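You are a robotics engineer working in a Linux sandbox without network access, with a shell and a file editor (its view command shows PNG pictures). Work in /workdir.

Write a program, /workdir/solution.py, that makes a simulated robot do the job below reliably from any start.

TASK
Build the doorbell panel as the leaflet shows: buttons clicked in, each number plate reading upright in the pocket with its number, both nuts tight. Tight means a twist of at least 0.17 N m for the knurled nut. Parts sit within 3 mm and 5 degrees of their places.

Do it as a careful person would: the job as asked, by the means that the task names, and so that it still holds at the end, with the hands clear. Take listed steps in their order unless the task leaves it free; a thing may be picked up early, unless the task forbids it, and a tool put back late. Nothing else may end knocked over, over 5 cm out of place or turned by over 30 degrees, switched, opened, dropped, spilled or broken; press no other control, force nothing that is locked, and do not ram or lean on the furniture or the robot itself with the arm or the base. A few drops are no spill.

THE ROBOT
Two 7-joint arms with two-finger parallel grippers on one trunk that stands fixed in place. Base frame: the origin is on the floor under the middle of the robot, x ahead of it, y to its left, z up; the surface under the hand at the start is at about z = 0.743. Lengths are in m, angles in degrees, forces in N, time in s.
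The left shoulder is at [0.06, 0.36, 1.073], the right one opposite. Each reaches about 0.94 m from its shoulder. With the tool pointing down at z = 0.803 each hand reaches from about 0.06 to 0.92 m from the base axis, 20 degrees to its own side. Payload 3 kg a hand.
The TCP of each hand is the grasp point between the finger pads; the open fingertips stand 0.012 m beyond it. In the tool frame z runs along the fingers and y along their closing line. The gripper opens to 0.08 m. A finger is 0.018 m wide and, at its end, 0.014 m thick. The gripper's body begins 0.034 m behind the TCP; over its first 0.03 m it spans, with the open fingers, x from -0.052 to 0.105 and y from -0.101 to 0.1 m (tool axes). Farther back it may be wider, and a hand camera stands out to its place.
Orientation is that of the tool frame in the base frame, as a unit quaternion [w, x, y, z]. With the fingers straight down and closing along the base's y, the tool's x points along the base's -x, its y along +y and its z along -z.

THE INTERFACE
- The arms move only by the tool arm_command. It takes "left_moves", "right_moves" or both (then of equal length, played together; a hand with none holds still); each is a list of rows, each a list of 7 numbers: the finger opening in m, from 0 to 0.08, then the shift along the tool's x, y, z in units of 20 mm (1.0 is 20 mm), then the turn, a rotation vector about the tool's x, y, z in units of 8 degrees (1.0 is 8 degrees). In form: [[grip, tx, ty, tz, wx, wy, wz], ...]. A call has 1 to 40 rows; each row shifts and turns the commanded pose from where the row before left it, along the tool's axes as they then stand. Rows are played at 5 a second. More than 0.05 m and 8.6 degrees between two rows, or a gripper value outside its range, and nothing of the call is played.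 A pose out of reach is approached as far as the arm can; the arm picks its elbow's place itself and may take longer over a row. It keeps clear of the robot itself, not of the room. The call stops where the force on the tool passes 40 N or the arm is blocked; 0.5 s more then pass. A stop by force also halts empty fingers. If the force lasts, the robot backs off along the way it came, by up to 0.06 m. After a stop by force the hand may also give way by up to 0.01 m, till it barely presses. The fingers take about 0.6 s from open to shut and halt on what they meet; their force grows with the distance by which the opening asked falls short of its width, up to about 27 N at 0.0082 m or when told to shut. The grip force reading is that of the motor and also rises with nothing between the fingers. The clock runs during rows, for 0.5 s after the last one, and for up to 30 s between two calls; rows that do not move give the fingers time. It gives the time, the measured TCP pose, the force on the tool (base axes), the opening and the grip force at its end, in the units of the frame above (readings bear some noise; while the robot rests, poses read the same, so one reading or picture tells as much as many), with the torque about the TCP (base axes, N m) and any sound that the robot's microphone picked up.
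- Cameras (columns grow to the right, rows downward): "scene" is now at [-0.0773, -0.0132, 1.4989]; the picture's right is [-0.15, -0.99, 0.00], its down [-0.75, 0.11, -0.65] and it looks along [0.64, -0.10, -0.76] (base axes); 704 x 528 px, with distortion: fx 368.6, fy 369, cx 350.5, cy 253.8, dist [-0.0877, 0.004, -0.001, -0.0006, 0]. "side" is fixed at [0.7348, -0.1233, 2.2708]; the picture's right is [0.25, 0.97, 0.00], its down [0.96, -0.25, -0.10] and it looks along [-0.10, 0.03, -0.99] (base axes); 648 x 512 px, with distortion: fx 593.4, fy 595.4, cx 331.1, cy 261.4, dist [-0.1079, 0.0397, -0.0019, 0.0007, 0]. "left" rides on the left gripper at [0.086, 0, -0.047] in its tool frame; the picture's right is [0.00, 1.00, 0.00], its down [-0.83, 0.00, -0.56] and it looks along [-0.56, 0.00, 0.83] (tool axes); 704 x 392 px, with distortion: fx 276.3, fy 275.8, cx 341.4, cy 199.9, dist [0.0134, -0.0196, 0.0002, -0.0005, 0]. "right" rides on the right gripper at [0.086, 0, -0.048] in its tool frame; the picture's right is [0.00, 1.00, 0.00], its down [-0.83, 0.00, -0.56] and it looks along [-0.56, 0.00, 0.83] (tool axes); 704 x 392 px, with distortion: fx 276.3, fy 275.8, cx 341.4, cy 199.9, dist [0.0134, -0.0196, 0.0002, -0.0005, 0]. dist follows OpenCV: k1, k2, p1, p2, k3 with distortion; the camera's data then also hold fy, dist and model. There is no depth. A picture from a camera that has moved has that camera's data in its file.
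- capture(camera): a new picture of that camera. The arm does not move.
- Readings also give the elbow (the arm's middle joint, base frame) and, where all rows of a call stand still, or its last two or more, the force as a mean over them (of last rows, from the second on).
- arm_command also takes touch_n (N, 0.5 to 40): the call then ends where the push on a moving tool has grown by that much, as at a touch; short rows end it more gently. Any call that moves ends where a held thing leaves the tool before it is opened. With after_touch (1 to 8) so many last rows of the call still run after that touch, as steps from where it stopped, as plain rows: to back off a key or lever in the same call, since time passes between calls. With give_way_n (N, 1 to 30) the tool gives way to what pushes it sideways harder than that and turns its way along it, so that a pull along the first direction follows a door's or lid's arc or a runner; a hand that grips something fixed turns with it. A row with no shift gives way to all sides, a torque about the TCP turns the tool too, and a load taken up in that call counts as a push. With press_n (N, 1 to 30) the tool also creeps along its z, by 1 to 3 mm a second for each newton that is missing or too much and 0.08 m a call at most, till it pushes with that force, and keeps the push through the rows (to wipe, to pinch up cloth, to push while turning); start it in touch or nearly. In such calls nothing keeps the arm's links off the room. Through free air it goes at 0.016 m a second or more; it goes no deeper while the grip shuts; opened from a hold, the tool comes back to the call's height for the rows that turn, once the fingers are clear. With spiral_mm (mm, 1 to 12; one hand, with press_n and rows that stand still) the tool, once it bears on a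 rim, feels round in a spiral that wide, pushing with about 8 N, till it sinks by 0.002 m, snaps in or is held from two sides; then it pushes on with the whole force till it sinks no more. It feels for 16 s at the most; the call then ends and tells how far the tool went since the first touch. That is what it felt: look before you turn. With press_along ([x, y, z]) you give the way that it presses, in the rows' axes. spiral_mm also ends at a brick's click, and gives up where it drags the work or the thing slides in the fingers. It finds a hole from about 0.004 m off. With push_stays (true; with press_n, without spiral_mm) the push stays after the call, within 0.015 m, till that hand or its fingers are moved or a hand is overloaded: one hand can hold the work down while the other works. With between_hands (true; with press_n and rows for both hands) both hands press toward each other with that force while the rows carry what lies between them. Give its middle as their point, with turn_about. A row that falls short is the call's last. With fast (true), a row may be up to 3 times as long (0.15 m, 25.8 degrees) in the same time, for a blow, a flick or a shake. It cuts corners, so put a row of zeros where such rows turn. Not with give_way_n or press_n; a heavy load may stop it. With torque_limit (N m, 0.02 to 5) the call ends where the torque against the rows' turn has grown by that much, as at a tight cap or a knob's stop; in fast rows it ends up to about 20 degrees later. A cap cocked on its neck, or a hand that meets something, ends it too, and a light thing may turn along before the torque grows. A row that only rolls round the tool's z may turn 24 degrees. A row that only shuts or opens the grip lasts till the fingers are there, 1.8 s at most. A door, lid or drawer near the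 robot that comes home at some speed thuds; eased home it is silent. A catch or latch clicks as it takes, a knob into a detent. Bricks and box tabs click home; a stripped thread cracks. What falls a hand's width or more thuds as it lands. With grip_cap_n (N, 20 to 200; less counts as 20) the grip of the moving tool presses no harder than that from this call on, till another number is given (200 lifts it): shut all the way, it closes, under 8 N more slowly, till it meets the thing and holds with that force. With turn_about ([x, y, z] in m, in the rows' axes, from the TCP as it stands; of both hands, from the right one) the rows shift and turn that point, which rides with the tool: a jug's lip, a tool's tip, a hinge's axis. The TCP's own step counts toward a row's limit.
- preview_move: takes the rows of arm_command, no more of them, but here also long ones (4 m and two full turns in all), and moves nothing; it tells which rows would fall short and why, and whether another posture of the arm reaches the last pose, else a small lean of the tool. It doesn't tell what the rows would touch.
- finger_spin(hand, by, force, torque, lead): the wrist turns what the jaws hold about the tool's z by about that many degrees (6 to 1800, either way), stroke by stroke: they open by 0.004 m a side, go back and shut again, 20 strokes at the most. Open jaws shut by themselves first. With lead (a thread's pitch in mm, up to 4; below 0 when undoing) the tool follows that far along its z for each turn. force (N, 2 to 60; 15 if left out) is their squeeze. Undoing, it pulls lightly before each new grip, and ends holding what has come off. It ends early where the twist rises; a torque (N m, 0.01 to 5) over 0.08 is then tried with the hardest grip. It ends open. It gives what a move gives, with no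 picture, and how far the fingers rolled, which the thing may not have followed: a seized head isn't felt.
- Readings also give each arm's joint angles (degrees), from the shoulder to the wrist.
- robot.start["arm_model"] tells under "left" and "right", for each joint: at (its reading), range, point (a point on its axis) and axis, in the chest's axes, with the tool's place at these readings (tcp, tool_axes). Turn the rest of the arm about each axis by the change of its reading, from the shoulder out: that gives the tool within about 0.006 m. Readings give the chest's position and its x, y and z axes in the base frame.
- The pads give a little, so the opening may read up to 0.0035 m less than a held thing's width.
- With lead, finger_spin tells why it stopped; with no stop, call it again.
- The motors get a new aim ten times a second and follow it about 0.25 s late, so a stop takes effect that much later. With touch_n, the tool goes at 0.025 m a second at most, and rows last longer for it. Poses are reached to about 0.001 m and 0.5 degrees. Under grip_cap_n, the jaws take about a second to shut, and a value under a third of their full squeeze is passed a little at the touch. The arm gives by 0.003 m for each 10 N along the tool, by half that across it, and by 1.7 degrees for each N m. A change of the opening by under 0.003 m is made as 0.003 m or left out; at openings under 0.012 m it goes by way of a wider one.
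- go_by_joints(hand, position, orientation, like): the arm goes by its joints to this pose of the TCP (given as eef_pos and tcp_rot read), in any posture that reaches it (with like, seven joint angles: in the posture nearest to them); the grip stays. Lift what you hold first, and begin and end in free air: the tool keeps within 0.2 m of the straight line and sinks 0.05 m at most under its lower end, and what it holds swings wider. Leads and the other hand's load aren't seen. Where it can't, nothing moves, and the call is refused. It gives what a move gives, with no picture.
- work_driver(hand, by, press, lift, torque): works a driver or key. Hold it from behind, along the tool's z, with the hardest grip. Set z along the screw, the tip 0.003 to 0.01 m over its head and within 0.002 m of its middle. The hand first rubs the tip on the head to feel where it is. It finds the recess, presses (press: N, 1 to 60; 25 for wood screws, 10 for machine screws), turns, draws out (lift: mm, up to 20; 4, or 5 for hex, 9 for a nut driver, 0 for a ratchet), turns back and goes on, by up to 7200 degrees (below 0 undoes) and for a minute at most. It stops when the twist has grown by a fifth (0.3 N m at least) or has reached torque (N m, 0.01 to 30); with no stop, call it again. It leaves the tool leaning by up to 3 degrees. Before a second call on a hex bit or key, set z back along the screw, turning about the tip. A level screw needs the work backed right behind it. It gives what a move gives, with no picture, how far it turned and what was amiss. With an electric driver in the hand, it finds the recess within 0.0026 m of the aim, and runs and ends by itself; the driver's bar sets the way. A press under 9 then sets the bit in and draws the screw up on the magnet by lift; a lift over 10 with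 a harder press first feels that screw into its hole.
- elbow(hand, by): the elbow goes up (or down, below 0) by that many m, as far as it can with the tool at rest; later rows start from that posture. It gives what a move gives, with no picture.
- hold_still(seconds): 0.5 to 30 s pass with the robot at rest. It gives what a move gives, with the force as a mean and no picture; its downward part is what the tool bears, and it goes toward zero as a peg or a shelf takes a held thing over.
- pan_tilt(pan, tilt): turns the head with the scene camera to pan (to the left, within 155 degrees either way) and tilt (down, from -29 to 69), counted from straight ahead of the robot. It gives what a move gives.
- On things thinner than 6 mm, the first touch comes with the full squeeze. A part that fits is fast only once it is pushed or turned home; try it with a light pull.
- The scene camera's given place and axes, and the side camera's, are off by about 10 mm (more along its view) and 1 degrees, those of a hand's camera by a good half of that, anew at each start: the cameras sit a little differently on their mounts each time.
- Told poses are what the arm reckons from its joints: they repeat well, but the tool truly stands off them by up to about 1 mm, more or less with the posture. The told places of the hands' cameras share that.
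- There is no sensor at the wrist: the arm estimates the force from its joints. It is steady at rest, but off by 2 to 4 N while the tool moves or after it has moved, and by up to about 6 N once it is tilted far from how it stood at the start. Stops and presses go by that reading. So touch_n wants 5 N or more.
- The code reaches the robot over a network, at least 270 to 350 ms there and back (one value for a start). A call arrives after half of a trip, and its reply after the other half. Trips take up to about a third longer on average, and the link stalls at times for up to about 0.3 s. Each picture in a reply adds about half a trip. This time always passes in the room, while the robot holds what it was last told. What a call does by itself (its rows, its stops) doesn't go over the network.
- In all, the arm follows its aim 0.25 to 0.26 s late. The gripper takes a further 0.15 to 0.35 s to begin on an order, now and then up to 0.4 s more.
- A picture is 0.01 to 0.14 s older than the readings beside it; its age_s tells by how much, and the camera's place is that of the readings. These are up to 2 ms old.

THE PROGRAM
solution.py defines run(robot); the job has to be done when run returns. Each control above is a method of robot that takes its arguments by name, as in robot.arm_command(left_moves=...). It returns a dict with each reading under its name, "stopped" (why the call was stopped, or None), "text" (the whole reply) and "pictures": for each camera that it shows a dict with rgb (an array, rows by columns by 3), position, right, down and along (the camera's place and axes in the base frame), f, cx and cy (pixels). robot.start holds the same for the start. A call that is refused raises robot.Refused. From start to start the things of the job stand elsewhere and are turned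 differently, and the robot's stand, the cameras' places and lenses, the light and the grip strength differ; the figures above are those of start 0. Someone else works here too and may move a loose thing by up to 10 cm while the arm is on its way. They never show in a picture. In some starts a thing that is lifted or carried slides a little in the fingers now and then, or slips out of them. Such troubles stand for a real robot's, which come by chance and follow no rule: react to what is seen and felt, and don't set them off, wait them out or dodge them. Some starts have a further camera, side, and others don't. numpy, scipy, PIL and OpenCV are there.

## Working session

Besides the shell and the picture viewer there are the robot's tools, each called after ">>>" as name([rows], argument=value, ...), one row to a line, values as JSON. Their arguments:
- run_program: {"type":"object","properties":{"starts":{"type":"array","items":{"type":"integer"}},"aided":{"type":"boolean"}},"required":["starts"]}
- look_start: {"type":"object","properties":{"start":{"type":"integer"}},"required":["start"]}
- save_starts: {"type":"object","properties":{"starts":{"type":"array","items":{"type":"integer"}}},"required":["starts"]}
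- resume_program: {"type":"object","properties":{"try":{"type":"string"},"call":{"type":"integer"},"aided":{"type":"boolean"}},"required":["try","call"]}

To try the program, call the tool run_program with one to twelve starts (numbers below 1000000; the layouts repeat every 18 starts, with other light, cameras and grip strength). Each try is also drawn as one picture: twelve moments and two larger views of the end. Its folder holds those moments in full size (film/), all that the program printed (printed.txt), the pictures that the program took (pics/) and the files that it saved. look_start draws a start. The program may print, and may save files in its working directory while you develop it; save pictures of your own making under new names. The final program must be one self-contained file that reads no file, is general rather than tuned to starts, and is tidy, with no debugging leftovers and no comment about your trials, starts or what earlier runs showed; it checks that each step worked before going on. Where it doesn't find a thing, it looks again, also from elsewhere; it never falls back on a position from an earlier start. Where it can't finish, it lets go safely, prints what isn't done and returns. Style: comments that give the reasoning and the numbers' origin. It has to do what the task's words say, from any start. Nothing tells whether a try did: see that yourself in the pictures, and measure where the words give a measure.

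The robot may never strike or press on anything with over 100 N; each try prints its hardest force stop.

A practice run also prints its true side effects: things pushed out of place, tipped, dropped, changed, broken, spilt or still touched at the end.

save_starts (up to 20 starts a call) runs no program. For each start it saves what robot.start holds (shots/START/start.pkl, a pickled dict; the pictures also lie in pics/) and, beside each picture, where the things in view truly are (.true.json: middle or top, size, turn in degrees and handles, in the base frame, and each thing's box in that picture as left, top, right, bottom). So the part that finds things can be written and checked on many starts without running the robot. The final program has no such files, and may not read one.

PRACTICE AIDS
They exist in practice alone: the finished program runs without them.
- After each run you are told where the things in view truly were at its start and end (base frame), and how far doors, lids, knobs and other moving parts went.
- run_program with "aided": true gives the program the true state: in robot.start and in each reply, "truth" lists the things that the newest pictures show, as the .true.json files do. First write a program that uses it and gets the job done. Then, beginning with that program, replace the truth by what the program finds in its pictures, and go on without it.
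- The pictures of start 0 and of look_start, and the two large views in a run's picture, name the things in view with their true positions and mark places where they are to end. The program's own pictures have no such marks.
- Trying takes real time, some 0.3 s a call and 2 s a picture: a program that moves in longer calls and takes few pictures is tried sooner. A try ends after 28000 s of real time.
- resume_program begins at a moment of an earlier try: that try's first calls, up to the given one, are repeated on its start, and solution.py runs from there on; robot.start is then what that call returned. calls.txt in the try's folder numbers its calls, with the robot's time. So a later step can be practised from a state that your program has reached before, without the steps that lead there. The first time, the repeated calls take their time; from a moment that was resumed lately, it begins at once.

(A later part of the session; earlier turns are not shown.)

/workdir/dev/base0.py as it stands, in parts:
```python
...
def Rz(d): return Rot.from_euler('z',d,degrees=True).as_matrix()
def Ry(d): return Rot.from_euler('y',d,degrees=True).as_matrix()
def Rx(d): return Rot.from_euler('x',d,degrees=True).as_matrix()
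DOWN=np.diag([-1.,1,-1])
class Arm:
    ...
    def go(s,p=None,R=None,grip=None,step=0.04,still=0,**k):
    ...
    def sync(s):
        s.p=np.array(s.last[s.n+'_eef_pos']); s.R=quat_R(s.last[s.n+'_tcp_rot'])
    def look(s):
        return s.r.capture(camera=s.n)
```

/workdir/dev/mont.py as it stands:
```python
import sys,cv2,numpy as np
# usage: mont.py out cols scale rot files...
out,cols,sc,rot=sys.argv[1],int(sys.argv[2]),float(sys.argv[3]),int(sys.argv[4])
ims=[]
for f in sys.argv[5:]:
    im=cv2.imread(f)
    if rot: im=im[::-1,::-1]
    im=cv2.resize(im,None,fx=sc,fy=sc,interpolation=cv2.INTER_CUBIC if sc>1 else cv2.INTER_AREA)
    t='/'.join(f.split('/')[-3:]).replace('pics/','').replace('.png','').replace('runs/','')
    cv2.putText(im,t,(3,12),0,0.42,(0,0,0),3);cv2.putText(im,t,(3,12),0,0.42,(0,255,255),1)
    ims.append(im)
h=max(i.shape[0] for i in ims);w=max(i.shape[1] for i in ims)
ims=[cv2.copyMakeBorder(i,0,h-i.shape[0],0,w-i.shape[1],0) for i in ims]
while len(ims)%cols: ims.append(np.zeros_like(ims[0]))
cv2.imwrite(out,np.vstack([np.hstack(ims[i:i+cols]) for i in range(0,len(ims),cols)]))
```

```bash
cd /workdir && python3 - <<'EOF'
import json,numpy as np,pickle,os
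for s in [0,18,36,54,1,19,2,20,3,21,13,31,49,67,16,34,1000,1001,5000,5001,99999]:
    T={}
    for c in ['scene','left','right','side']:
        f=f'/workdir/shots/{s}/pics/000_{c}.true.json'
        if not os.path.exists(f): continue
        d=json.load(open(f))
        for t in d['things']: T[(t['name'],tuple(t['centre']))]=t
    fp=[t for t in T.values() if t['name']=='face plate'][0]
    p=np.array([t['centre'] for t in T.values() if t['name']=='number plate'])
    d=pickle.load(open(f'shots/{s}/start.pkl','rb'))
    print(s,s%18,'fp',fp['centre'],fp['yaw'],'plates',p.min(0)[:2],p.max(0)[:2],d['left_eef_pos'],d['right_eef_pos'],d['pictures']['left']['f'],d['pictures']['scene']['position'], d['right_joint angles'])
EOF
python3 dev/mont.py tmp/a.png 3 1 0 $(for s in 13 31 49 3 9 15; do echo shots/$s/pics/000_side.png; done)
```

```text
0 0 fp [0.518, 0.21, 0.764] 80.0 plates [ 0.395 -0.566] [ 0.699 -0.355] [0.4793, 0.0765, 1.0443] [0.5248, -0.3438, 1.0593] 276.3 [-0.0773 -0.0132  1.4989] [1.6, -13.3, 0.4, 135.3, 0.1, 58.1, 1.9]
18 0 fp [0.518, 0.21, 0.757] 80.0 plates [ 0.395 -0.567] [ 0.699 -0.355] [0.604, 0.1735, 1.0678] [0.515, -0.3216, 1.0022] 276.3 [ 0.7647 -0.7233  1.667 ] [-0.1, -10.4, 4.9, 141.3, 1.2, 48.9, 3.8]
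36 0 fp [0.518, 0.21, 0.766] 80.0 plates [ 0.395 -0.566] [ 0.699 -0.355] [0.4048, 0.0695, 1.0936] [0.5397, -0.2962, 1.1055] 276.3 [-0.0757 -0.0091  1.5013] [2.9, -12.4, 4.4, 127.3, 0.9, 65.1, 6.7]
54 0 fp [0.518, 0.21, 0.765] 80.0 plates [ 0.395 -0.567] [ 0.699 -0.355] [0.6682, 0.1786, 1.0764] [0.4629, -0.2425, 1.0053] 276.3 [ 0.1441 -0.6636  1.6415] [8.4, -17.1, 7.8, 147.5, 2.9, 49.6, 14.4]
1 1 fp [0.501, 0.293, 0.756] -84.0 plates [ 0.508 -0.416] [ 0.785 -0.201] [0.5648, 0.2149, 1.0957] [0.4701, -0.2638, 1.0643] 276.3 [0.0191 0.6318 1.4424] [6.3, -21.6, 6.5, 142.3, 2.8, 59.2, 11.0]
19 1 fp [0.501, 0.293, 0.753] -84.0 plates [ 0.508 -0.416] [ 0.785 -0.201] [0.5044, 0.1618, 1.0747] [0.5336, -0.1867, 1.0137] 276.3 [0.0276 0.6017 1.4854] [15.3, -3.4, 4.7, 131.6, 0.4, 51.8, 19.8]
2 2 fp [0.464, 0.349, 0.757] -85.0 plates [ 0.465 -0.427] [ 0.719 -0.168] [0.4873, 0.2211, 1.0679] [0.6306, -0.2889, 1.0956] 276.3 [0.7579 0.5633 1.6888] [4.7, 3.6, 2.4, 110.3, -0.2, 66.0, 7.2]
20 2 fp [0.464, 0.349, 0.769] -85.0 plates [ 0.465 -0.427] [ 0.719 -0.168] [0.6528, 0.2238, 1.0839] [0.5796, -0.1838, 1.0998] 276.3 [-0.0771  0.0086  1.4994] [14.5, -1.0, 4.2, 115.4, 0.0, 65.7, 18.7]
3 3 fp [0.627, 0.209, 0.761] -97.0 plates [ 0.518 -0.55 ] [ 0.757 -0.326] [0.408, 0.045, 1.0846] [0.4548, -0.2639, 1.0306] 276.3 [0.0747 0.5996 1.4503] [6.4, -22.0, 7.2, 147.8, 3.2, 54.0, 11.1]
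21 3 fp [0.627, 0.209, 0.756] -97.0 plates [ 0.518 -0.55 ] [ 0.757 -0.326] [0.607, 0.1501, 1.0366] [0.5503, -0.3271, 1.0201] 276.3 [ 0.4358 -0.6659  1.7386] [0.5, -6.1, 3.2, 133.6, 0.4, 52.4, 3.5]
13 13 fp [0.645, -0.254, 0.755] -133.0 plates [ 0.174 -0.927] [ 0.422 -0.657] [0.4821, -0.0528, 0.9904] [0.0688, -0.7801, 0.9998] 276.3 [0.5162 0.2152 1.5825] [-89.8, -16.4, 1.0, 148.0, 0.4, 48.4, -89.1]
31 13 fp [0.484, 0.321, 0.762] -88.0 plates [ 0.447 -0.41 ] [ 0.732 -0.218] [0.5851, 0.1709, 1.0914] [0.5319, -0.2655, 1.0864] 276.3 [0.0512 0.6891 1.4654] [6.3, -12.0, 4.8, 129.7, 1.2, 62.3, 10.5]
49 13 fp [0.484, 0.321, 0.77] -88.0 plates [ 0.447 -0.41 ] [ 0.732 -0.218] [0.4929, 0.1569, 1.0527] [0.5346, -0.2559, 1.0864] 276.3 [-0.0021  0.689   1.4253] [5.7, -11.2, 6.4, 128.9, 1.4, 62.3, 11.3]
67 13 fp [0.645, -0.254, 0.757] -133.0 plates [ 0.174 -0.927] [ 0.422 -0.657] [0.5953, -0.0125, 1.0398] [0.3328, -0.4591, 1.0722] 276.3 [-0.355  -0.531   1.4574] [-16.7, -49.4, -3.0, 160.6, -2.4, 68.7, -17.8]
16 16 fp [0.541, 0.398, 0.754] -85.0 plates [ 0.598 -0.315] [ 0.8   -0.103] [0.581, 0.3333, 1.0054] [0.6457, -0.1243, 1.0761] 276.3 [ 0.1442 -0.5841  1.3943] [18.1, 14.3, 4.2, 99.0, -1.1, 66.7, 22.6]
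34 16 fp [0.541, 0.398, 0.76] -85.0 plates [ 0.598 -0.315] [ 0.8   -0.103] [0.4942, 0.3345, 1.069] [0.6093, -0.19, 1.0883] 276.3 [ 0.9153 -0.4502  1.6193] [12.5, 3.9, 4.7, 111.1, -0.1, 64.9, 17.4]
1000 10 fp [0.528, 0.308, 0.765] -83.0 plates [ 0.526 -0.444] [ 0.784 -0.21 ] [0.5763, 0.2135, 1.0426] [0.5391, -0.3078, 1.0406] 276.3 [0.1901 0.2537 2.197 ] [1.3, -9.2, 4.8, 133.8, 0.9, 55.4, 5.5]
1001 11 fp [0.511, 0.254, 0.762] -96.0 plates [ 0.414 -0.524] [ 0.655 -0.288] [0.5314, 0.1412, 1.0058] [0.4282, -0.3474, 1.0337] 276.3 [-0.0772 -0.0091  1.4993] [1.4, -29.5, 0.6, 153.8, 0.3, 55.6, 1.6]
5000 14 fp [0.455, 0.438, 0.771] -83.0 plates [ 0.53  -0.311] [ 0.75  -0.039] [0.5142, 0.384, 1.0426] [0.5523, -0.1397, 1.0898] 276.3 [0.2963 0.2444 1.9006] [18.3, -2.2, 5.7, 118.3, 0.3, 63.9, 23.9]
5001 15 fp [0.63, 0.396, 0.766] -90.0 plates [ 0.605 -0.374] [ 0.855 -0.107] [0.4805, 0.2351, 1.0814] [0.6683, -0.1952, 1.089] 276.3 [0.4558 0.2398 1.8519] [11.1, 13.7, 4.5, 97.9, -1.1, 68.5, 15.9]
99999 9 fp [0.594, 0.467, 0.755] -84.0 plates [ 0.616 -0.296] [ 0.872 -0.003] [0.5476, 0.4012, 1.0705] [0.645, -0.1369, 0.9937] 276.3 [0.4949 0.4874 1.8129] [16.3, 17.8, 5.0, 106.5, -1.9, 55.8, 22.1]
```

View /workdir/tmp/a.png

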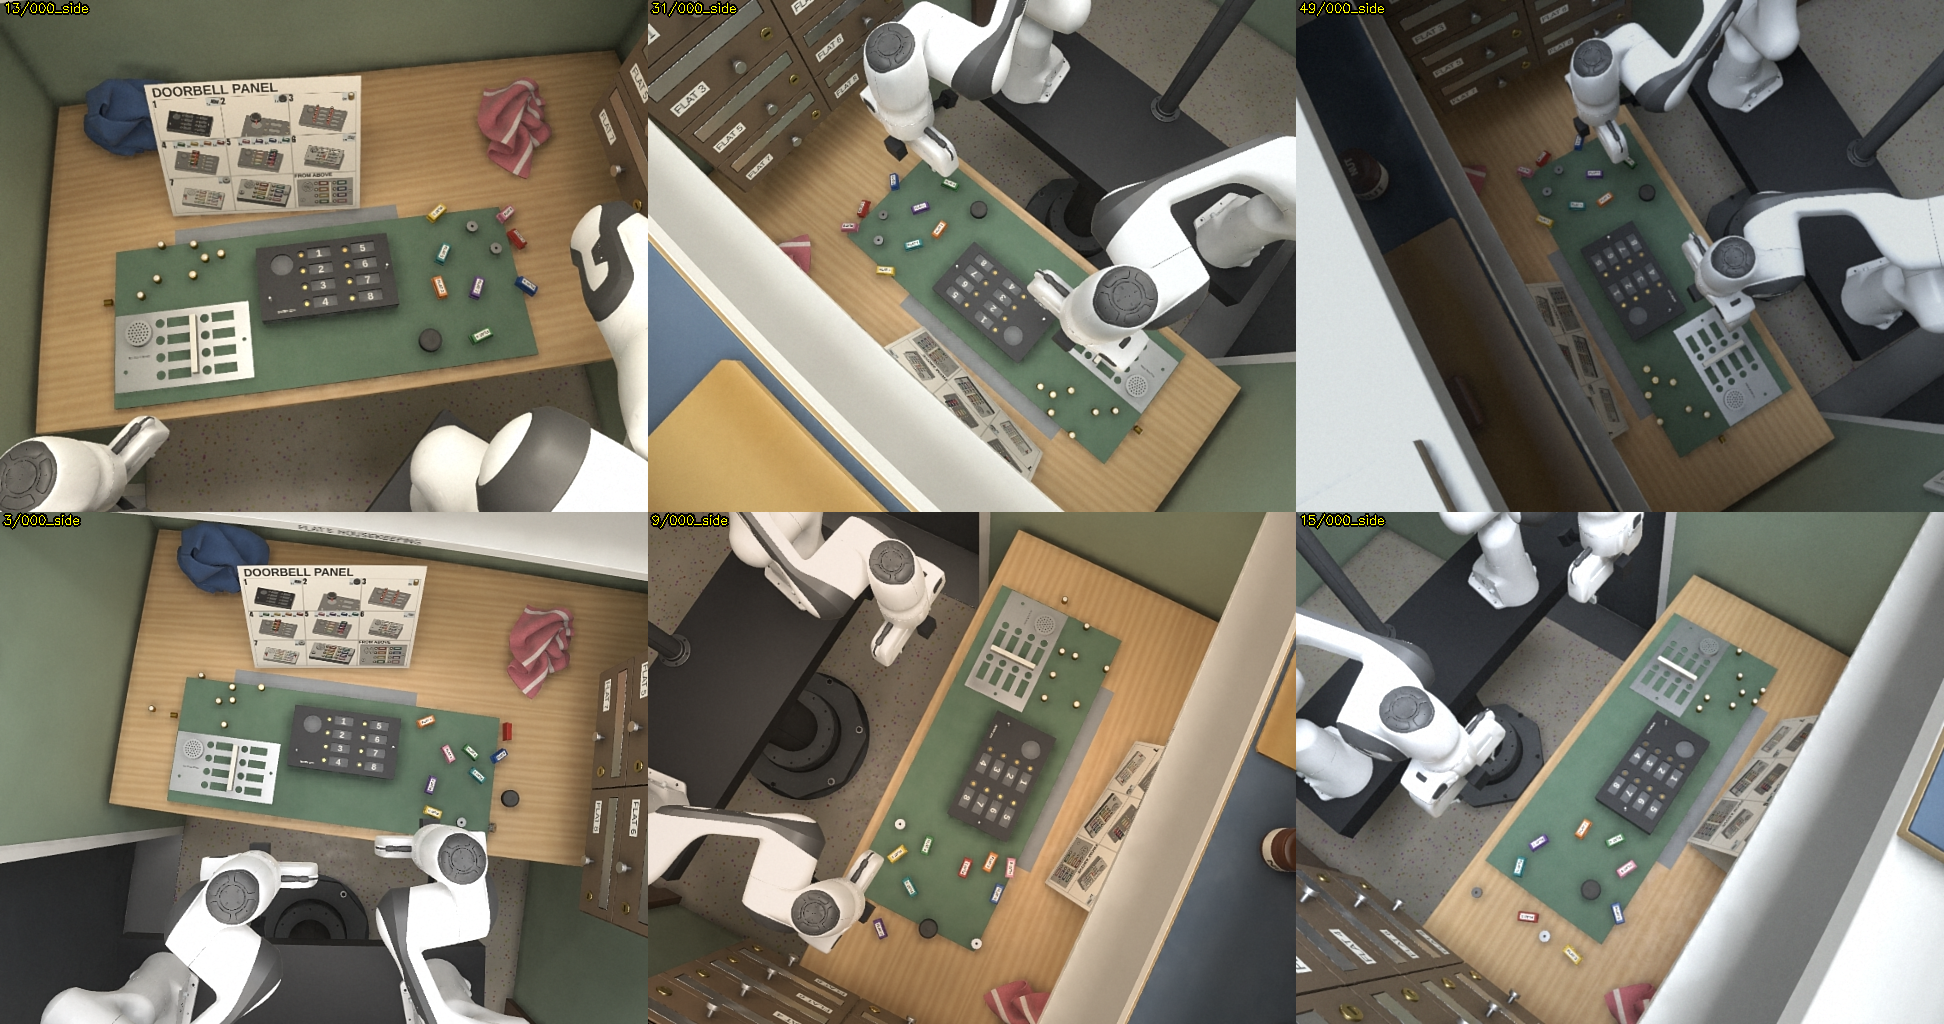

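>>> save_starts(starts=[22,23,24,25,26,27,28,29,30,32,33,35,37,38,39,40,41,42,43,44])

```text
shots/22: start.pkl, pics/000_scene.true.json, pics/000_right.true.json, pics/000_left.true.json, pics/000_side.true.json
shots/23: start.pkl, pics/000_scene.true.json, pics/000_right.true.json, pics/000_left.true.json, pics/000_side.true.json
shots/24: start.pkl, pics/000_scene.true.json, pics/000_right.true.json, pics/000_left.true.json, pics/000_side.true.json
shots/25: start.pkl, pics/000_scene.true.json, pics/000_right.true.json, pics/000_left.true.json, pics/000_side.true.json
shots/26: start.pkl, pics/000_scene.true.json, pics/000_right.true.json, pics/000_left.true.json, pics/000_side.true.json
shots/27: start.pkl, pics/000_scene.true.json, pics/000_right.true.json, pics/000_left.true.json, pics/000_side.true.json
shots/28: start.pkl, pics/000_scene.true.json, pics/000_right.true.json, pics/000_left.true.json, pics/000_side.true.json
shots/29: start.pkl, pics/000_scene.true.json, pics/000_right.true.json, pics/000_left.true.json, pics/000_side.true.json
shots/30: start.pkl, pics/000_scene.true.json, pics/000_right.true.json, pics/000_left.true.json, pics/000_side.true.json
shots/32: start.pkl, pics/000_scene.true.json, pics/000_right.true.json, pics/000_left.true.json, pics/000_side.true.json
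shots/33: start.pkl, pics/000_scene.true.json, pics/000_right.true.json, pics/000_left.true.json, pics/000_side.true.json
shots/35: start.pkl, pics/000_scene.true.json, pics/000_right.true.json, pics/000_left.true.json, pics/000_side.true.json
shots/37: start.pkl, pics/000_scene.true.json, pics/000_right.true.json, pics/000_left.true.json, pics/000_side.true.json
shots/38: start.pkl, pics/000_scene.true.json, pics/000_right.true.json, pics/000_left.true.json, pics/000_side.true.json
shots/39: start.pkl, pics/000_scene.true.json, pics/000_right.true.json, pics/000_left.true.json, pics/000_side.true.json
shots/40: start.pkl, pics/000_scene.true.json, pics/000_right.true.json, pics/000_left.true.json, pics/000_side.true.json
shots/41: start.pkl, pics/000_scene.true.json, pics/000_right.true.json, pics/000_left.true.json, pics/000_side.true.json
shots/42: start.pkl, pics/000_scene.true.json, pics/000_right.true.json, pics/000_left.true.json, pics/000_side.true.json
shots/43: start.pkl, pics/000_scene.true.json, pics/000_right.true.json, pics/000_left.true.json, pics/000_side.true.json
shots/44: start.pkl, pics/000_scene.true.json, pics/000_right.true.json, pics/000_left.true.json, pics/000_side.true.json
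```

>>> save_starts(starts=[45,46,47,48,50,51,52,53,55,56,57,58,59,60,61,62,63,64,65,66])

```text
shots/45: start.pkl, pics/000_scene.true.json, pics/000_right.true.json, pics/000_left.true.json, pics/000_side.true.json
shots/46: start.pkl, pics/000_scene.true.json, pics/000_right.true.json, pics/000_left.true.json, pics/000_side.true.json
shots/47: start.pkl, pics/000_scene.true.json, pics/000_right.true.json, pics/000_left.true.json, pics/000_side.true.json
shots/48: start.pkl, pics/000_scene.true.json, pics/000_right.true.json, pics/000_left.true.json, pics/000_side.true.json
shots/50: start.pkl, pics/000_scene.true.json, pics/000_right.true.json, pics/000_left.true.json, pics/000_side.true.json
shots/51: start.pkl, pics/000_scene.true.json, pics/000_right.true.json, pics/000_left.true.json, pics/000_side.true.json
shots/52: start.pkl, pics/000_scene.true.json, pics/000_right.true.json, pics/000_left.true.json, pics/000_side.true.json
shots/53: start.pkl, pics/000_scene.true.json, pics/000_right.true.json, pics/000_left.true.json, pics/000_side.true.json
shots/55: start.pkl, pics/000_scene.true.json, pics/000_right.true.json, pics/000_left.true.json, pics/000_side.true.json
shots/56: start.pkl, pics/000_scene.true.json, pics/000_right.true.json, pics/000_left.true.json, pics/000_side.true.json
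shots/57: start.pkl, pics/000_scene.true.json, pics/000_right.true.json, pics/000_left.true.json, pics/000_side.true.json
shots/58: start.pkl, pics/000_scene.true.json, pics/000_right.true.json, pics/000_left.true.json, pics/000_side.true.json
shots/59: start.pkl, pics/000_scene.true.json, pics/000_right.true.json, pics/000_left.true.json, pics/000_side.true.json
shots/60: start.pkl, pics/000_scene.true.json, pics/000_right.true.json, pics/000_left.true.json, pics/000_side.true.json
shots/61: start.pkl, pics/000_scene.true.json, pics/000_right.true.json, pics/000_left.true.json, pics/000_side.true.json
shots/62: start.pkl, pics/000_scene.true.json, pics/000_right.true.json, pics/000_left.true.json, pics/000_side.true.json
shots/63: start.pkl, pics/000_scene.true.json, pics/000_right.true.json, pics/000_left.true.json, pics/000_side.true.json
shots/64: start.pkl, pics/000_scene.true.json, pics/000_right.true.json, pics/000_left.true.json, pics/000_side.true.json
shots/65: start.pkl, pics/000_scene.true.json, pics/000_right.true.json, pics/000_left.true.json, pics/000_side.true.json
shots/66: start.pkl, pics/000_scene.true.json, pics/000_right.true.json, pics/000_left.true.json, pics/000_side.true.json
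```

>>> save_starts(starts=[68,69,70,71,72,73,74,75,76,77,78,79,80,81,82,83,84,85,103,121])

```text
shots/68: start.pkl, pics/000_scene.true.json, pics/000_right.true.json, pics/000_left.true.json, pics/000_side.true.json
shots/69: start.pkl, pics/000_scene.true.json, pics/000_right.true.json, pics/000_left.true.json, pics/000_side.true.json
shots/70: start.pkl, pics/000_scene.true.json, pics/000_right.true.json, pics/000_left.true.json, pics/000_side.true.json
shots/71: start.pkl, pics/000_scene.true.json, pics/000_right.true.json, pics/000_left.true.json, pics/000_side.true.json
shots/72: start.pkl, pics/000_scene.true.json, pics/000_right.true.json, pics/000_left.true.json, pics/000_side.true.json
shots/73: start.pkl, pics/000_scene.true.json, pics/000_right.true.json, pics/000_left.true.json, pics/000_side.true.json
shots/74: start.pkl, pics/000_scene.true.json, pics/000_right.true.json, pics/000_left.true.json, pics/000_side.true.json
shots/75: start.pkl, pics/000_scene.true.json, pics/000_right.true.json, pics/000_left.true.json, pics/000_side.true.json
shots/76: start.pkl, pics/000_scene.true.json, pics/000_right.true.json, pics/000_left.true.json, pics/000_side.true.json
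shots/77: start.pkl, pics/000_scene.true.json, pics/000_right.true.json, pics/000_left.true.json, pics/000_side.true.json
shots/78: start.pkl, pics/000_scene.true.json, pics/000_right.true.json, pics/000_left.true.json, pics/000_side.true.json
shots/79: start.pkl, pics/000_scene.true.json, pics/000_right.true.json, pics/000_left.true.json, pics/000_side.true.json
shots/80: start.pkl, pics/000_scene.true.json, pics/000_right.true.json, pics/000_left.true.json, pics/000_side.true.json
shots/81: start.pkl, pics/000_scene.true.json, pics/000_right.true.json, pics/000_left.true.json, pics/000_side.true.json
shots/82: start.pkl, pics/000_scene.true.json, pics/000_right.true.json, pics/000_left.true.json, pics/000_side.true.json
shots/83: start.pkl, pics/000_scene.true.json, pics/000_right.true.json, pics/000_left.true.json, pics/000_side.true.json
shots/84: start.pkl, pics/000_scene.true.json, pics/000_right.true.json, pics/000_left.true.json, pics/000_side.true.json
shots/85: start.pkl, pics/000_scene.true.json, pics/000_right.true.json, pics/000_left.true.json, pics/000_side.true.json
shots/103: start.pkl, pics/000_scene.true.json, pics/000_right.true.json, pics/000_left.true.json, pics/000_side.true.json
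shots/121: start.pkl, pics/000_scene.true.json, pics/000_right.true.json, pics/000_left.true.json, pics/000_side.true.json
```

```bash
cd /workdir && python3 - <<'EOF'
import json,numpy as np,pickle,os,collections
D=collections.defaultdict(list)
zs=[]
for s in sorted(map(int,os.listdir('shots'))):
    T={}
    for c in ['scene','left','right','side']:
        f=f'/workdir/shots/{s}/pics/000_{c}.true.json'
        if not os.path.exists(f): continue
        d=json.load(open(f))
        for t in d['things']: T[(t['name'],tuple(t['centre']))]=t
    fp=[t for t in T.values() if t['name']=='face plate'][0]
    d=pickle.load(open(f'shots/{s}/start.pkl','rb'))
    D[(s%18,round(fp['centre'][0],2),round(fp['centre'][1],2),fp['yaw'])].append(s)
    zs.append(fp['foot_top_z'][0])
    if abs(abs(fp['yaw'])-90)>12: print(s,d['left_eef_pos'],d['right_eef_pos'],d['left_joint angles'],d['right_joint angles'],d['left_tcp_rot'],d['right_tcp_rot'])
    if d['left_tcp_rot']!=[0,0,1,0] or d['right_tcp_rot']!=[0,0,1,0] or d['pictures']['left']['f']!=276.3 or len(d['pictures'])!=4: print('odd',s,d['left_tcp_rot'],d['right_tcp_rot'],list(d['pictures']))
for k in sorted(D): print(k,D[k])
print(min(zs),max(zs))
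EOF
```

```text
odd 2 [-0.001, 0.0, 1.0, 0.0] [0.0, 0.0, 1.0, 0.0] ['scene', 'right', 'left', 'side']
odd 3 [-0.001, 0.0, 1.0, 0.0] [0.0, -0.001, 1.0, -0.001] ['scene', 'right', 'left', 'side']
odd 4 [-0.001, 0.0, 1.0, 0.0] [0.0, 0.0, 1.0, 0.0] ['scene', 'right', 'left', 'side']
odd 5 [0.0, 0.001, 1.0, 0.0] [0.0, 0.001, 1.0, 0.0] ['scene', 'right', 'left', 'side']
odd 7 [-0.001, 0.0, 1.0, 0.0] [0.0, 0.0, 1.0, 0.0] ['scene', 'right', 'left', 'side']
odd 8 [0.001, 0.001, 1.0, 0.0] [0.0, 0.001, 1.0, 0.0] ['scene', 'right', 'left', 'side']
odd 10 [0.0, 0.001, 1.0, 0.0] [0.0, 0.0, 1.0, 0.0] ['scene', 'right', 'left', 'side']
odd 12 [0.0, 0.0, 1.0, 0.0] [0.0, -0.001, 1.0, 0.0] ['scene', 'right', 'left', 'side']
13 [0.4821, -0.0528, 0.9904] [0.0688, -0.7801, 0.9998] [40.4, 12.2, 4.1, 115.2, -1.1, 52.7, 45.1] [-89.8, -16.4, 1.0, 148.0, 0.4, 48.4, -89.1] [0.0, 0.0, 1.0, 0.0] [0.0, 0.0, 1.0, 0.0]
odd 14 [-0.001, 0.0, 1.0, 0.0] [0.0, 0.0, 1.0, 0.0] ['scene', 'right', 'left', 'side']
odd 16 [0.0, -0.001, 1.0, 0.0] [0.0, -0.001, 1.0, 0.0] ['scene', 'right', 'left', 'side']
odd 17 [0.001, 0.003, 1.0, 0.001] [0.0, 0.0, 1.0, 0.0] ['scene', 'right', 'left', 'side']
odd 18 [0.0, 0.0, 1.0, 0.0] [0.001, -0.001, 1.0, 0.0] ['scene', 'right', 'left', 'side']
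odd 20 [0.0, 0.0, 1.0, -0.001] [-0.001, 0.0, 1.0, -0.001] ['scene', 'right', 'left', 'side']
odd 21 [-0.001, 0.001, 1.0, 0.0] [0.0, 0.0, 1.0, 0.0] ['scene', 'right', 'left', 'side']
odd 22 [0.0, 0.001, 1.0, 0.0] [0.0, 0.001, 1.0, 0.0] ['scene', 'right', 'left', 'side']
odd 23 [0.0, 0.0, 1.0, 0.0] [0.0, 0.001, 1.0, 0.0] ['scene', 'right', 'left', 'side']
odd 24 [0.0, 0.0, 1.0, 0.0] [-0.001, -0.001, 1.0, 0.0] ['scene', 'right', 'left', 'side']
odd 27 [0.0, 0.001, 1.0, 0.0] [0.0, 0.0, 1.0, 0.0] ['scene', 'right', 'left', 'side']
odd 28 [0.0, 0.0, 1.0, 0.001] [0.0, 0.0, 1.0, 0.0] ['scene', 'right', 'left', 'side']
odd 29 [0.0, 0.0, 1.0, 0.0] [0.001, 0.0, 1.0, 0.0] ['scene', 'right', 'left', 'side']
odd 30 [0.001, -0.001, 1.0, 0.0] [0.0, 0.0, 1.0, 0.0] ['scene', 'right', 'left', 'side']
odd 31 [0.0, 0.0, 1.0, 0.0] [0.0, 0.001, 1.0, 0.0] ['scene', 'right', 'left', 'side']
odd 32 [0.001, 0.0, 1.0, 0.0] [-0.001, 0.0, 1.0, 0.0] ['scene', 'right', 'left', 'side']
odd 33 [0.0, 0.0, 1.0, -0.001] [0.0, 0.0, 1.0, 0.0] ['scene', 'right', 'left', 'side']
odd 34 [0.0, 0.0, 1.0, 0.0] [0.0, 0.001, 1.0, 0.003] ['scene', 'right', 'left', 'side']
odd 35 [0.0, -0.001, 1.0, 0.001] [0.0, 0.001, 1.0, 0.0] ['scene', 'right', 'left', 'side']
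odd 36 [0.002, -0.001, 1.0, -0.002] [0.0, -0.001, 1.0, -0.001] ['scene', 'right', 'left', 'side']
odd 37 [0.001, -0.001, 1.0, 0.002] [0.0, 0.001, 1.0, 0.0] ['scene', 'right', 'left', 'side']
odd 39 [0.0, -0.001, 1.0, 0.0] [0.0, 0.0, 1.0, 0.0] ['scene', 'right', 'left', 'side']
odd 40 [0.0, -0.001, 1.0, 0.0] [0.0, -0.001, 1.0, 0.0] ['scene', 'right', 'left', 'side']
odd 41 [0.0, 0.001, 1.0, 0.0] [0.0, 0.0, 1.0, 0.0] ['scene', 'right', 'left', 'side']
odd 42 [0.0, 0.001, 1.0, 0.0] [0.0, 0.0, 1.0, 0.0] ['scene', 'right', 'left', 'side']
odd 43 [0.001, 0.0, 1.0, -0.001] [0.0, 0.0, 1.0, 0.0] ['scene', 'right', 'left', 'side']
odd 44 [0.001, 0.0, 1.0, 0.0] [0.0, 0.002, 1.0, 0.001] ['scene', 'right', 'left', 'side']
odd 45 [0.0, 0.0, 1.0, 0.0] [0.0, -0.001, 1.0, 0.0] ['scene', 'right', 'left', 'side']
odd 47 [0.0, 0.001, 1.0, 0.001] [0.0, 0.001, 1.0, 0.0] ['scene', 'right', 'left', 'side']
odd 49 [-0.001, 0.001, 1.0, 0.0] [0.0, 0.0, 1.0, 0.0] ['scene', 'right', 'left', 'side']
odd 51 [0.0, 0.0, 1.0, 0.0] [0.001, 0.0, 1.0, 0.0] ['scene', 'right', 'left', 'side']
odd 52 [0.001, 0.001, 1.0, 0.0] [0.001, 0.0, 1.0, 0.001] ['scene', 'right', 'left', 'side']
odd 53 [0.0, 0.0, 1.0, -0.001] [0.0, 0.0, 1.0, 0.0] ['scene', 'right', 'left', 'side']
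odd 54 [-0.001, 0.0, 1.0, 0.0] [-0.001, 0.003, 1.0, -0.002] ['scene', 'right', 'left', 'side']
odd 55 [0.0, 0.001, 1.0, 0.0] [0.0, 0.0, 1.0, 0.0] ['scene', 'right', 'left', 'side']
odd 56 [-0.001, -0.001, 1.0, 0.0] [0.0, -0.001, 1.0, -0.001] ['scene', 'right', 'left', 'side']
odd 57 [0.0, 0.0, 1.0, 0.0] [0.0, -0.001, 1.0, 0.0] ['scene', 'right', 'left', 'side']
odd 58 [-0.001, 0.0, 1.0, 0.0] [0.0, 0.0, 1.0, 0.0] ['scene', 'right', 'left', 'side']
odd 59 [0.0, 0.0, 1.0, 0.0] [0.0, 0.0, 1.0, -0.001] ['scene', 'right', 'left', 'side']
odd 61 [-0.001, 0.0, 1.0, 0.0] [0.0, 0.0, 1.0, 0.0] ['scene', 'right', 'left', 'side']
odd 64 [0.0, 0.0, 1.0, 0.0] [0.0, -0.001, 1.0, 0.0] ['scene', 'right', 'left', 'side']
odd 65 [0.001, 0.0, 1.0, 0.0] [0.0, 0.0, 1.0, 0.0] ['scene', 'right', 'left', 'side']
67 [0.5953, -0.0125, 1.0398] [0.3328, -0.4591, 1.0722] [28.8, 19.6, 6.9, 96.8, -2.6, 63.7, 36.4] [-16.7, -49.4, -3.0, 160.6, -2.4, 68.7, -17.8] [0.0, 0.0, 1.0, 0.0] [0.0, 0.0, 1.0, 0.0]
odd 69 [0.001, 0.0, 1.0, 0.0] [-0.001, -0.001, 1.0, 0.0] ['scene', 'right', 'left', 'side']
odd 70 [0.0, 0.0, 1.0, 0.0] [0.0, 0.001, 1.0, 0.0] ['scene', 'right', 'left', 'side']
odd 71 [-0.001, 0.001, 1.0, 0.0] [0.0, 0.0, 1.0, 0.0] ['scene', 'right', 'left', 'side']
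odd 72 [0.0, 0.0, 1.0, 0.0] [0.0, -0.001, 1.0, 0.0] ['scene', 'right', 'left', 'side']
odd 73 [-0.001, 0.0, 1.0, 0.0] [0.0, 0.001, 1.0, 0.0] ['scene', 'right', 'left', 'side']
odd 74 [0.0, -0.001, 1.0, 0.001] [0.0, -0.001, 1.0, 0.0] ['scene', 'right', 'left', 'side']
odd 75 [0.001, -0.001, 1.0, -0.001] [0.0, 0.0, 1.0, 0.0] ['scene', 'right', 'left', 'side']
odd 76 [0.0, -0.001, 1.0, 0.0] [0.0, -0.001, 1.0, 0.0] ['scene', 'right', 'left', 'side']
odd 79 [0.0, -0.001, 1.0, 0.0] [-0.001, 0.0, 1.0, 0.0] ['scene', 'right', 'left', 'side']
odd 80 [0.0, 0.0, 1.0, -0.001] [0.0, 0.0, 1.0, 0.0] ['scene', 'right', 'left', 'side']
odd 83 [0.0, 0.001, 1.0, 0.0] [0.0, 0.0, 1.0, 0.0] ['scene', 'right', 'left', 'side']
odd 84 [-0.001, 0.0, 1.0, -0.001] [0.0, 0.0, 1.0, 0.0] ['scene', 'right', 'left', 'side']
85 [0.4823, -0.0567, 1.0435] [0.0663, -0.6678, 1.0549] [39.6, 9.2, 5.3, 111.0, -0.9, 59.8, 45.3] [-89.1, -44.2, 0.3, 160.4, 0.2, 63.8, -89.0] [0.0, 0.0, 1.0, -0.001] [0.0, 0.0, 1.0, 0.0]
odd 85 [0.0, 0.0, 1.0, -0.001] [0.0, 0.0, 1.0, 0.0] ['scene', 'right', 'left', 'side']
103 [0.6481, -0.0414, 1.0117] [0.4115, -0.4988, 1.0467] [30.0, 32.5, 5.6, 80.9, -3.3, 66.7, 36.1] [-22.2, -28.5, 0.6, 150.9, 0.3, 57.6, -21.8] [0.0, 0.0, 1.0, 0.0] [0.0, 0.0, 1.0, 0.0]
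odd 121 [0.0, 0.001, 1.0, 0.0] [-0.001, 0.001, 1.0, 0.0] ['scene', 'right', 'left', 'side']
odd 1000 [0.0, -0.001, 1.0, 0.0] [0.0, 0.0, 1.0, 0.0] ['scene', 'right', 'left', 'side']
odd 1001 [0.0, 0.0, 1.0, 0.0] [0.001, -0.002, 1.0, -0.001] ['scene', 'right', 'left', 'side']
odd 99999 [0.0, -0.001, 1.0, 0.0] [-0.001, 0.0, 1.0, 0.0] ['scene', 'right', 'left', 'side']
(0, 0.52, 0.21, 80.0) [0, 18, 36, 54, 72]
(1, 0.5, 0.29, -84.0) [1, 19, 37, 55, 73]
(2, 0.46, 0.35, -85.0) [2, 20, 38, 56, 74]
(3, 0.63, 0.21, -97.0) [3, 21, 39, 57, 75]
(4, 0.37, 0.36, -87.0) [40]
(4, 0.47, 0.42, -87.0) [4, 22, 58, 76]
(5, 0.43, 0.28, -84.0) [23, 59, 77]
(5, 0.53, 0.34, -84.0) [5, 41]
(6, 0.56, 0.31, -85.0) [6, 24, 42, 60, 78]
(7, 0.55, 0.28, -93.0) [7, 25, 43, 61, 79]
(8, 0.55, 0.38, -89.0) [8, 26, 44, 62, 80]
(9, 0.59, 0.47, -84.0) [9, 27, 45, 63, 81, 99999]
(10, 0.53, 0.31, -83.0) [10, 28, 46, 64, 82, 1000]
(11, 0.51, 0.25, -96.0) [11, 29, 47, 65, 83, 1001]
(12, 0.5, 0.34, -92.0) [12, 30, 48, 66, 84]
(13, 0.48, 0.32, -88.0) [31, 49, 121]
(13, 0.65, -0.25, -133.0) [13, 67, 85, 103]
(14, 0.46, 0.44, -83.0) [14, 32, 50, 68, 5000]
(15, 0.63, 0.4, -90.0) [15, 33, 51, 69, 5001]
(16, 0.54, 0.4, -85.0) [16, 34, 52, 70]
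(17, 0.48, 0.29, -87.0) [17, 35, 53, 71]
0.739 0.759
```

```bash
cd /workdir && cat dev/base0.py > solution.py; cat >> solution.py <<'EOF'
def campose(target,dist,yaw,pitch,roll=0):
    R=Rz(yaw)@Rx(roll)@Ry(pitch)@DOWN
    c=np.array(target)-dist*R@np.array([-0.42,0,0.907])
    return c-R@np.array([0.086,0,-0.047]),R
def run(robot):
    L=Arm(robot,'left'); R=Arm(robot,'right')
    t0=time.time()
    L.go([0.45,0.35,1.0],DOWN)
    P=[0.612,-0.09,0.785]
    views=[(0.2,0,25,0),(0.14,0,10,0),(0.28,0,0,0),(0.18,60,20,0),(0.18,-60,20,0),(0.17,0,20,25),(0.17,0,20,-25),(0.18,0,-15,0),(0.18,0,45,0),(0.15,90,0,0),(0.15,-90,0,0)]
    for v in views:
        R.go(*campose(P,*v),still=1); R.look()
    print('real',time.time()-t0,R.last['time_s'])
    R.go([0.47,-0.09,0.82],DOWN)
    for g in (0.08,0.046,0.02,0.0):
        R.go(grip=g,still=3); R.look()
    # touch the mat and the panel
    for xy,z in (((0.47,-0.09),0.78),((0.59,0.0),0.82),((0.5,-0.65),0.77)):
        R.go([*R.p[:2],0.84]); R.go([*xy,0.84]); R.go([*xy,z],still=2)
        o=R.go([*xy,z-0.03],step=0.001,touch_n=6); print(o['text'][:400].split('time_s')[0],[ (k,o[k]) for k in o if k not in robot.start and k!='text'])
        o=robot.hold_still(seconds=1); print(o['right_eef_pos'],o['right_force'])
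        o=robot.arm_command(right_moves=[[0,0,0,0,0,0,0]]*2); print(o['right_eef_pos'],o['right_force'])
        for i in range(3):
            o=robot.arm_command(right_moves=[[0,0,0,-0.025,0,0,0],[0]*7,[0]*7]); print(o['right_eef_pos'],o['right_force'])
        R.last=o;R.sync()
    # push the panel
    R.go([*R.p[:2],0.84]); R.go([0.50,-0.2,0.84]); R.go([0.50,-0.2,0.778]); R.look()
    o=R.go([0.54,-0.2,0.778],step=0.002,touch_n=25); R.look()
    R.go([0.49,-0.2,0.85]); R.go(*campose(P,*views[0]),grip=0.08); R.look()
    R.go([0.45,-0.4,1.0],DOWN)
    for v in views[:9]:
        L.go(*campose(P,*v),still=1); L.look()
    F=[0.518,0.21,0.755]
    for v in [(0.2,0,25,0),(0.17,60,20,0),(0.17,-60,20,0),(0.17,0,-15,0),(0.17,0,20,35),(0.17,0,20,-35)]:
        L.go(*campose(F,*v),still=1); L.look()
    print('real',time.time()-t0,L.last['time_s'])
EOF
```

```text
(no output)
```

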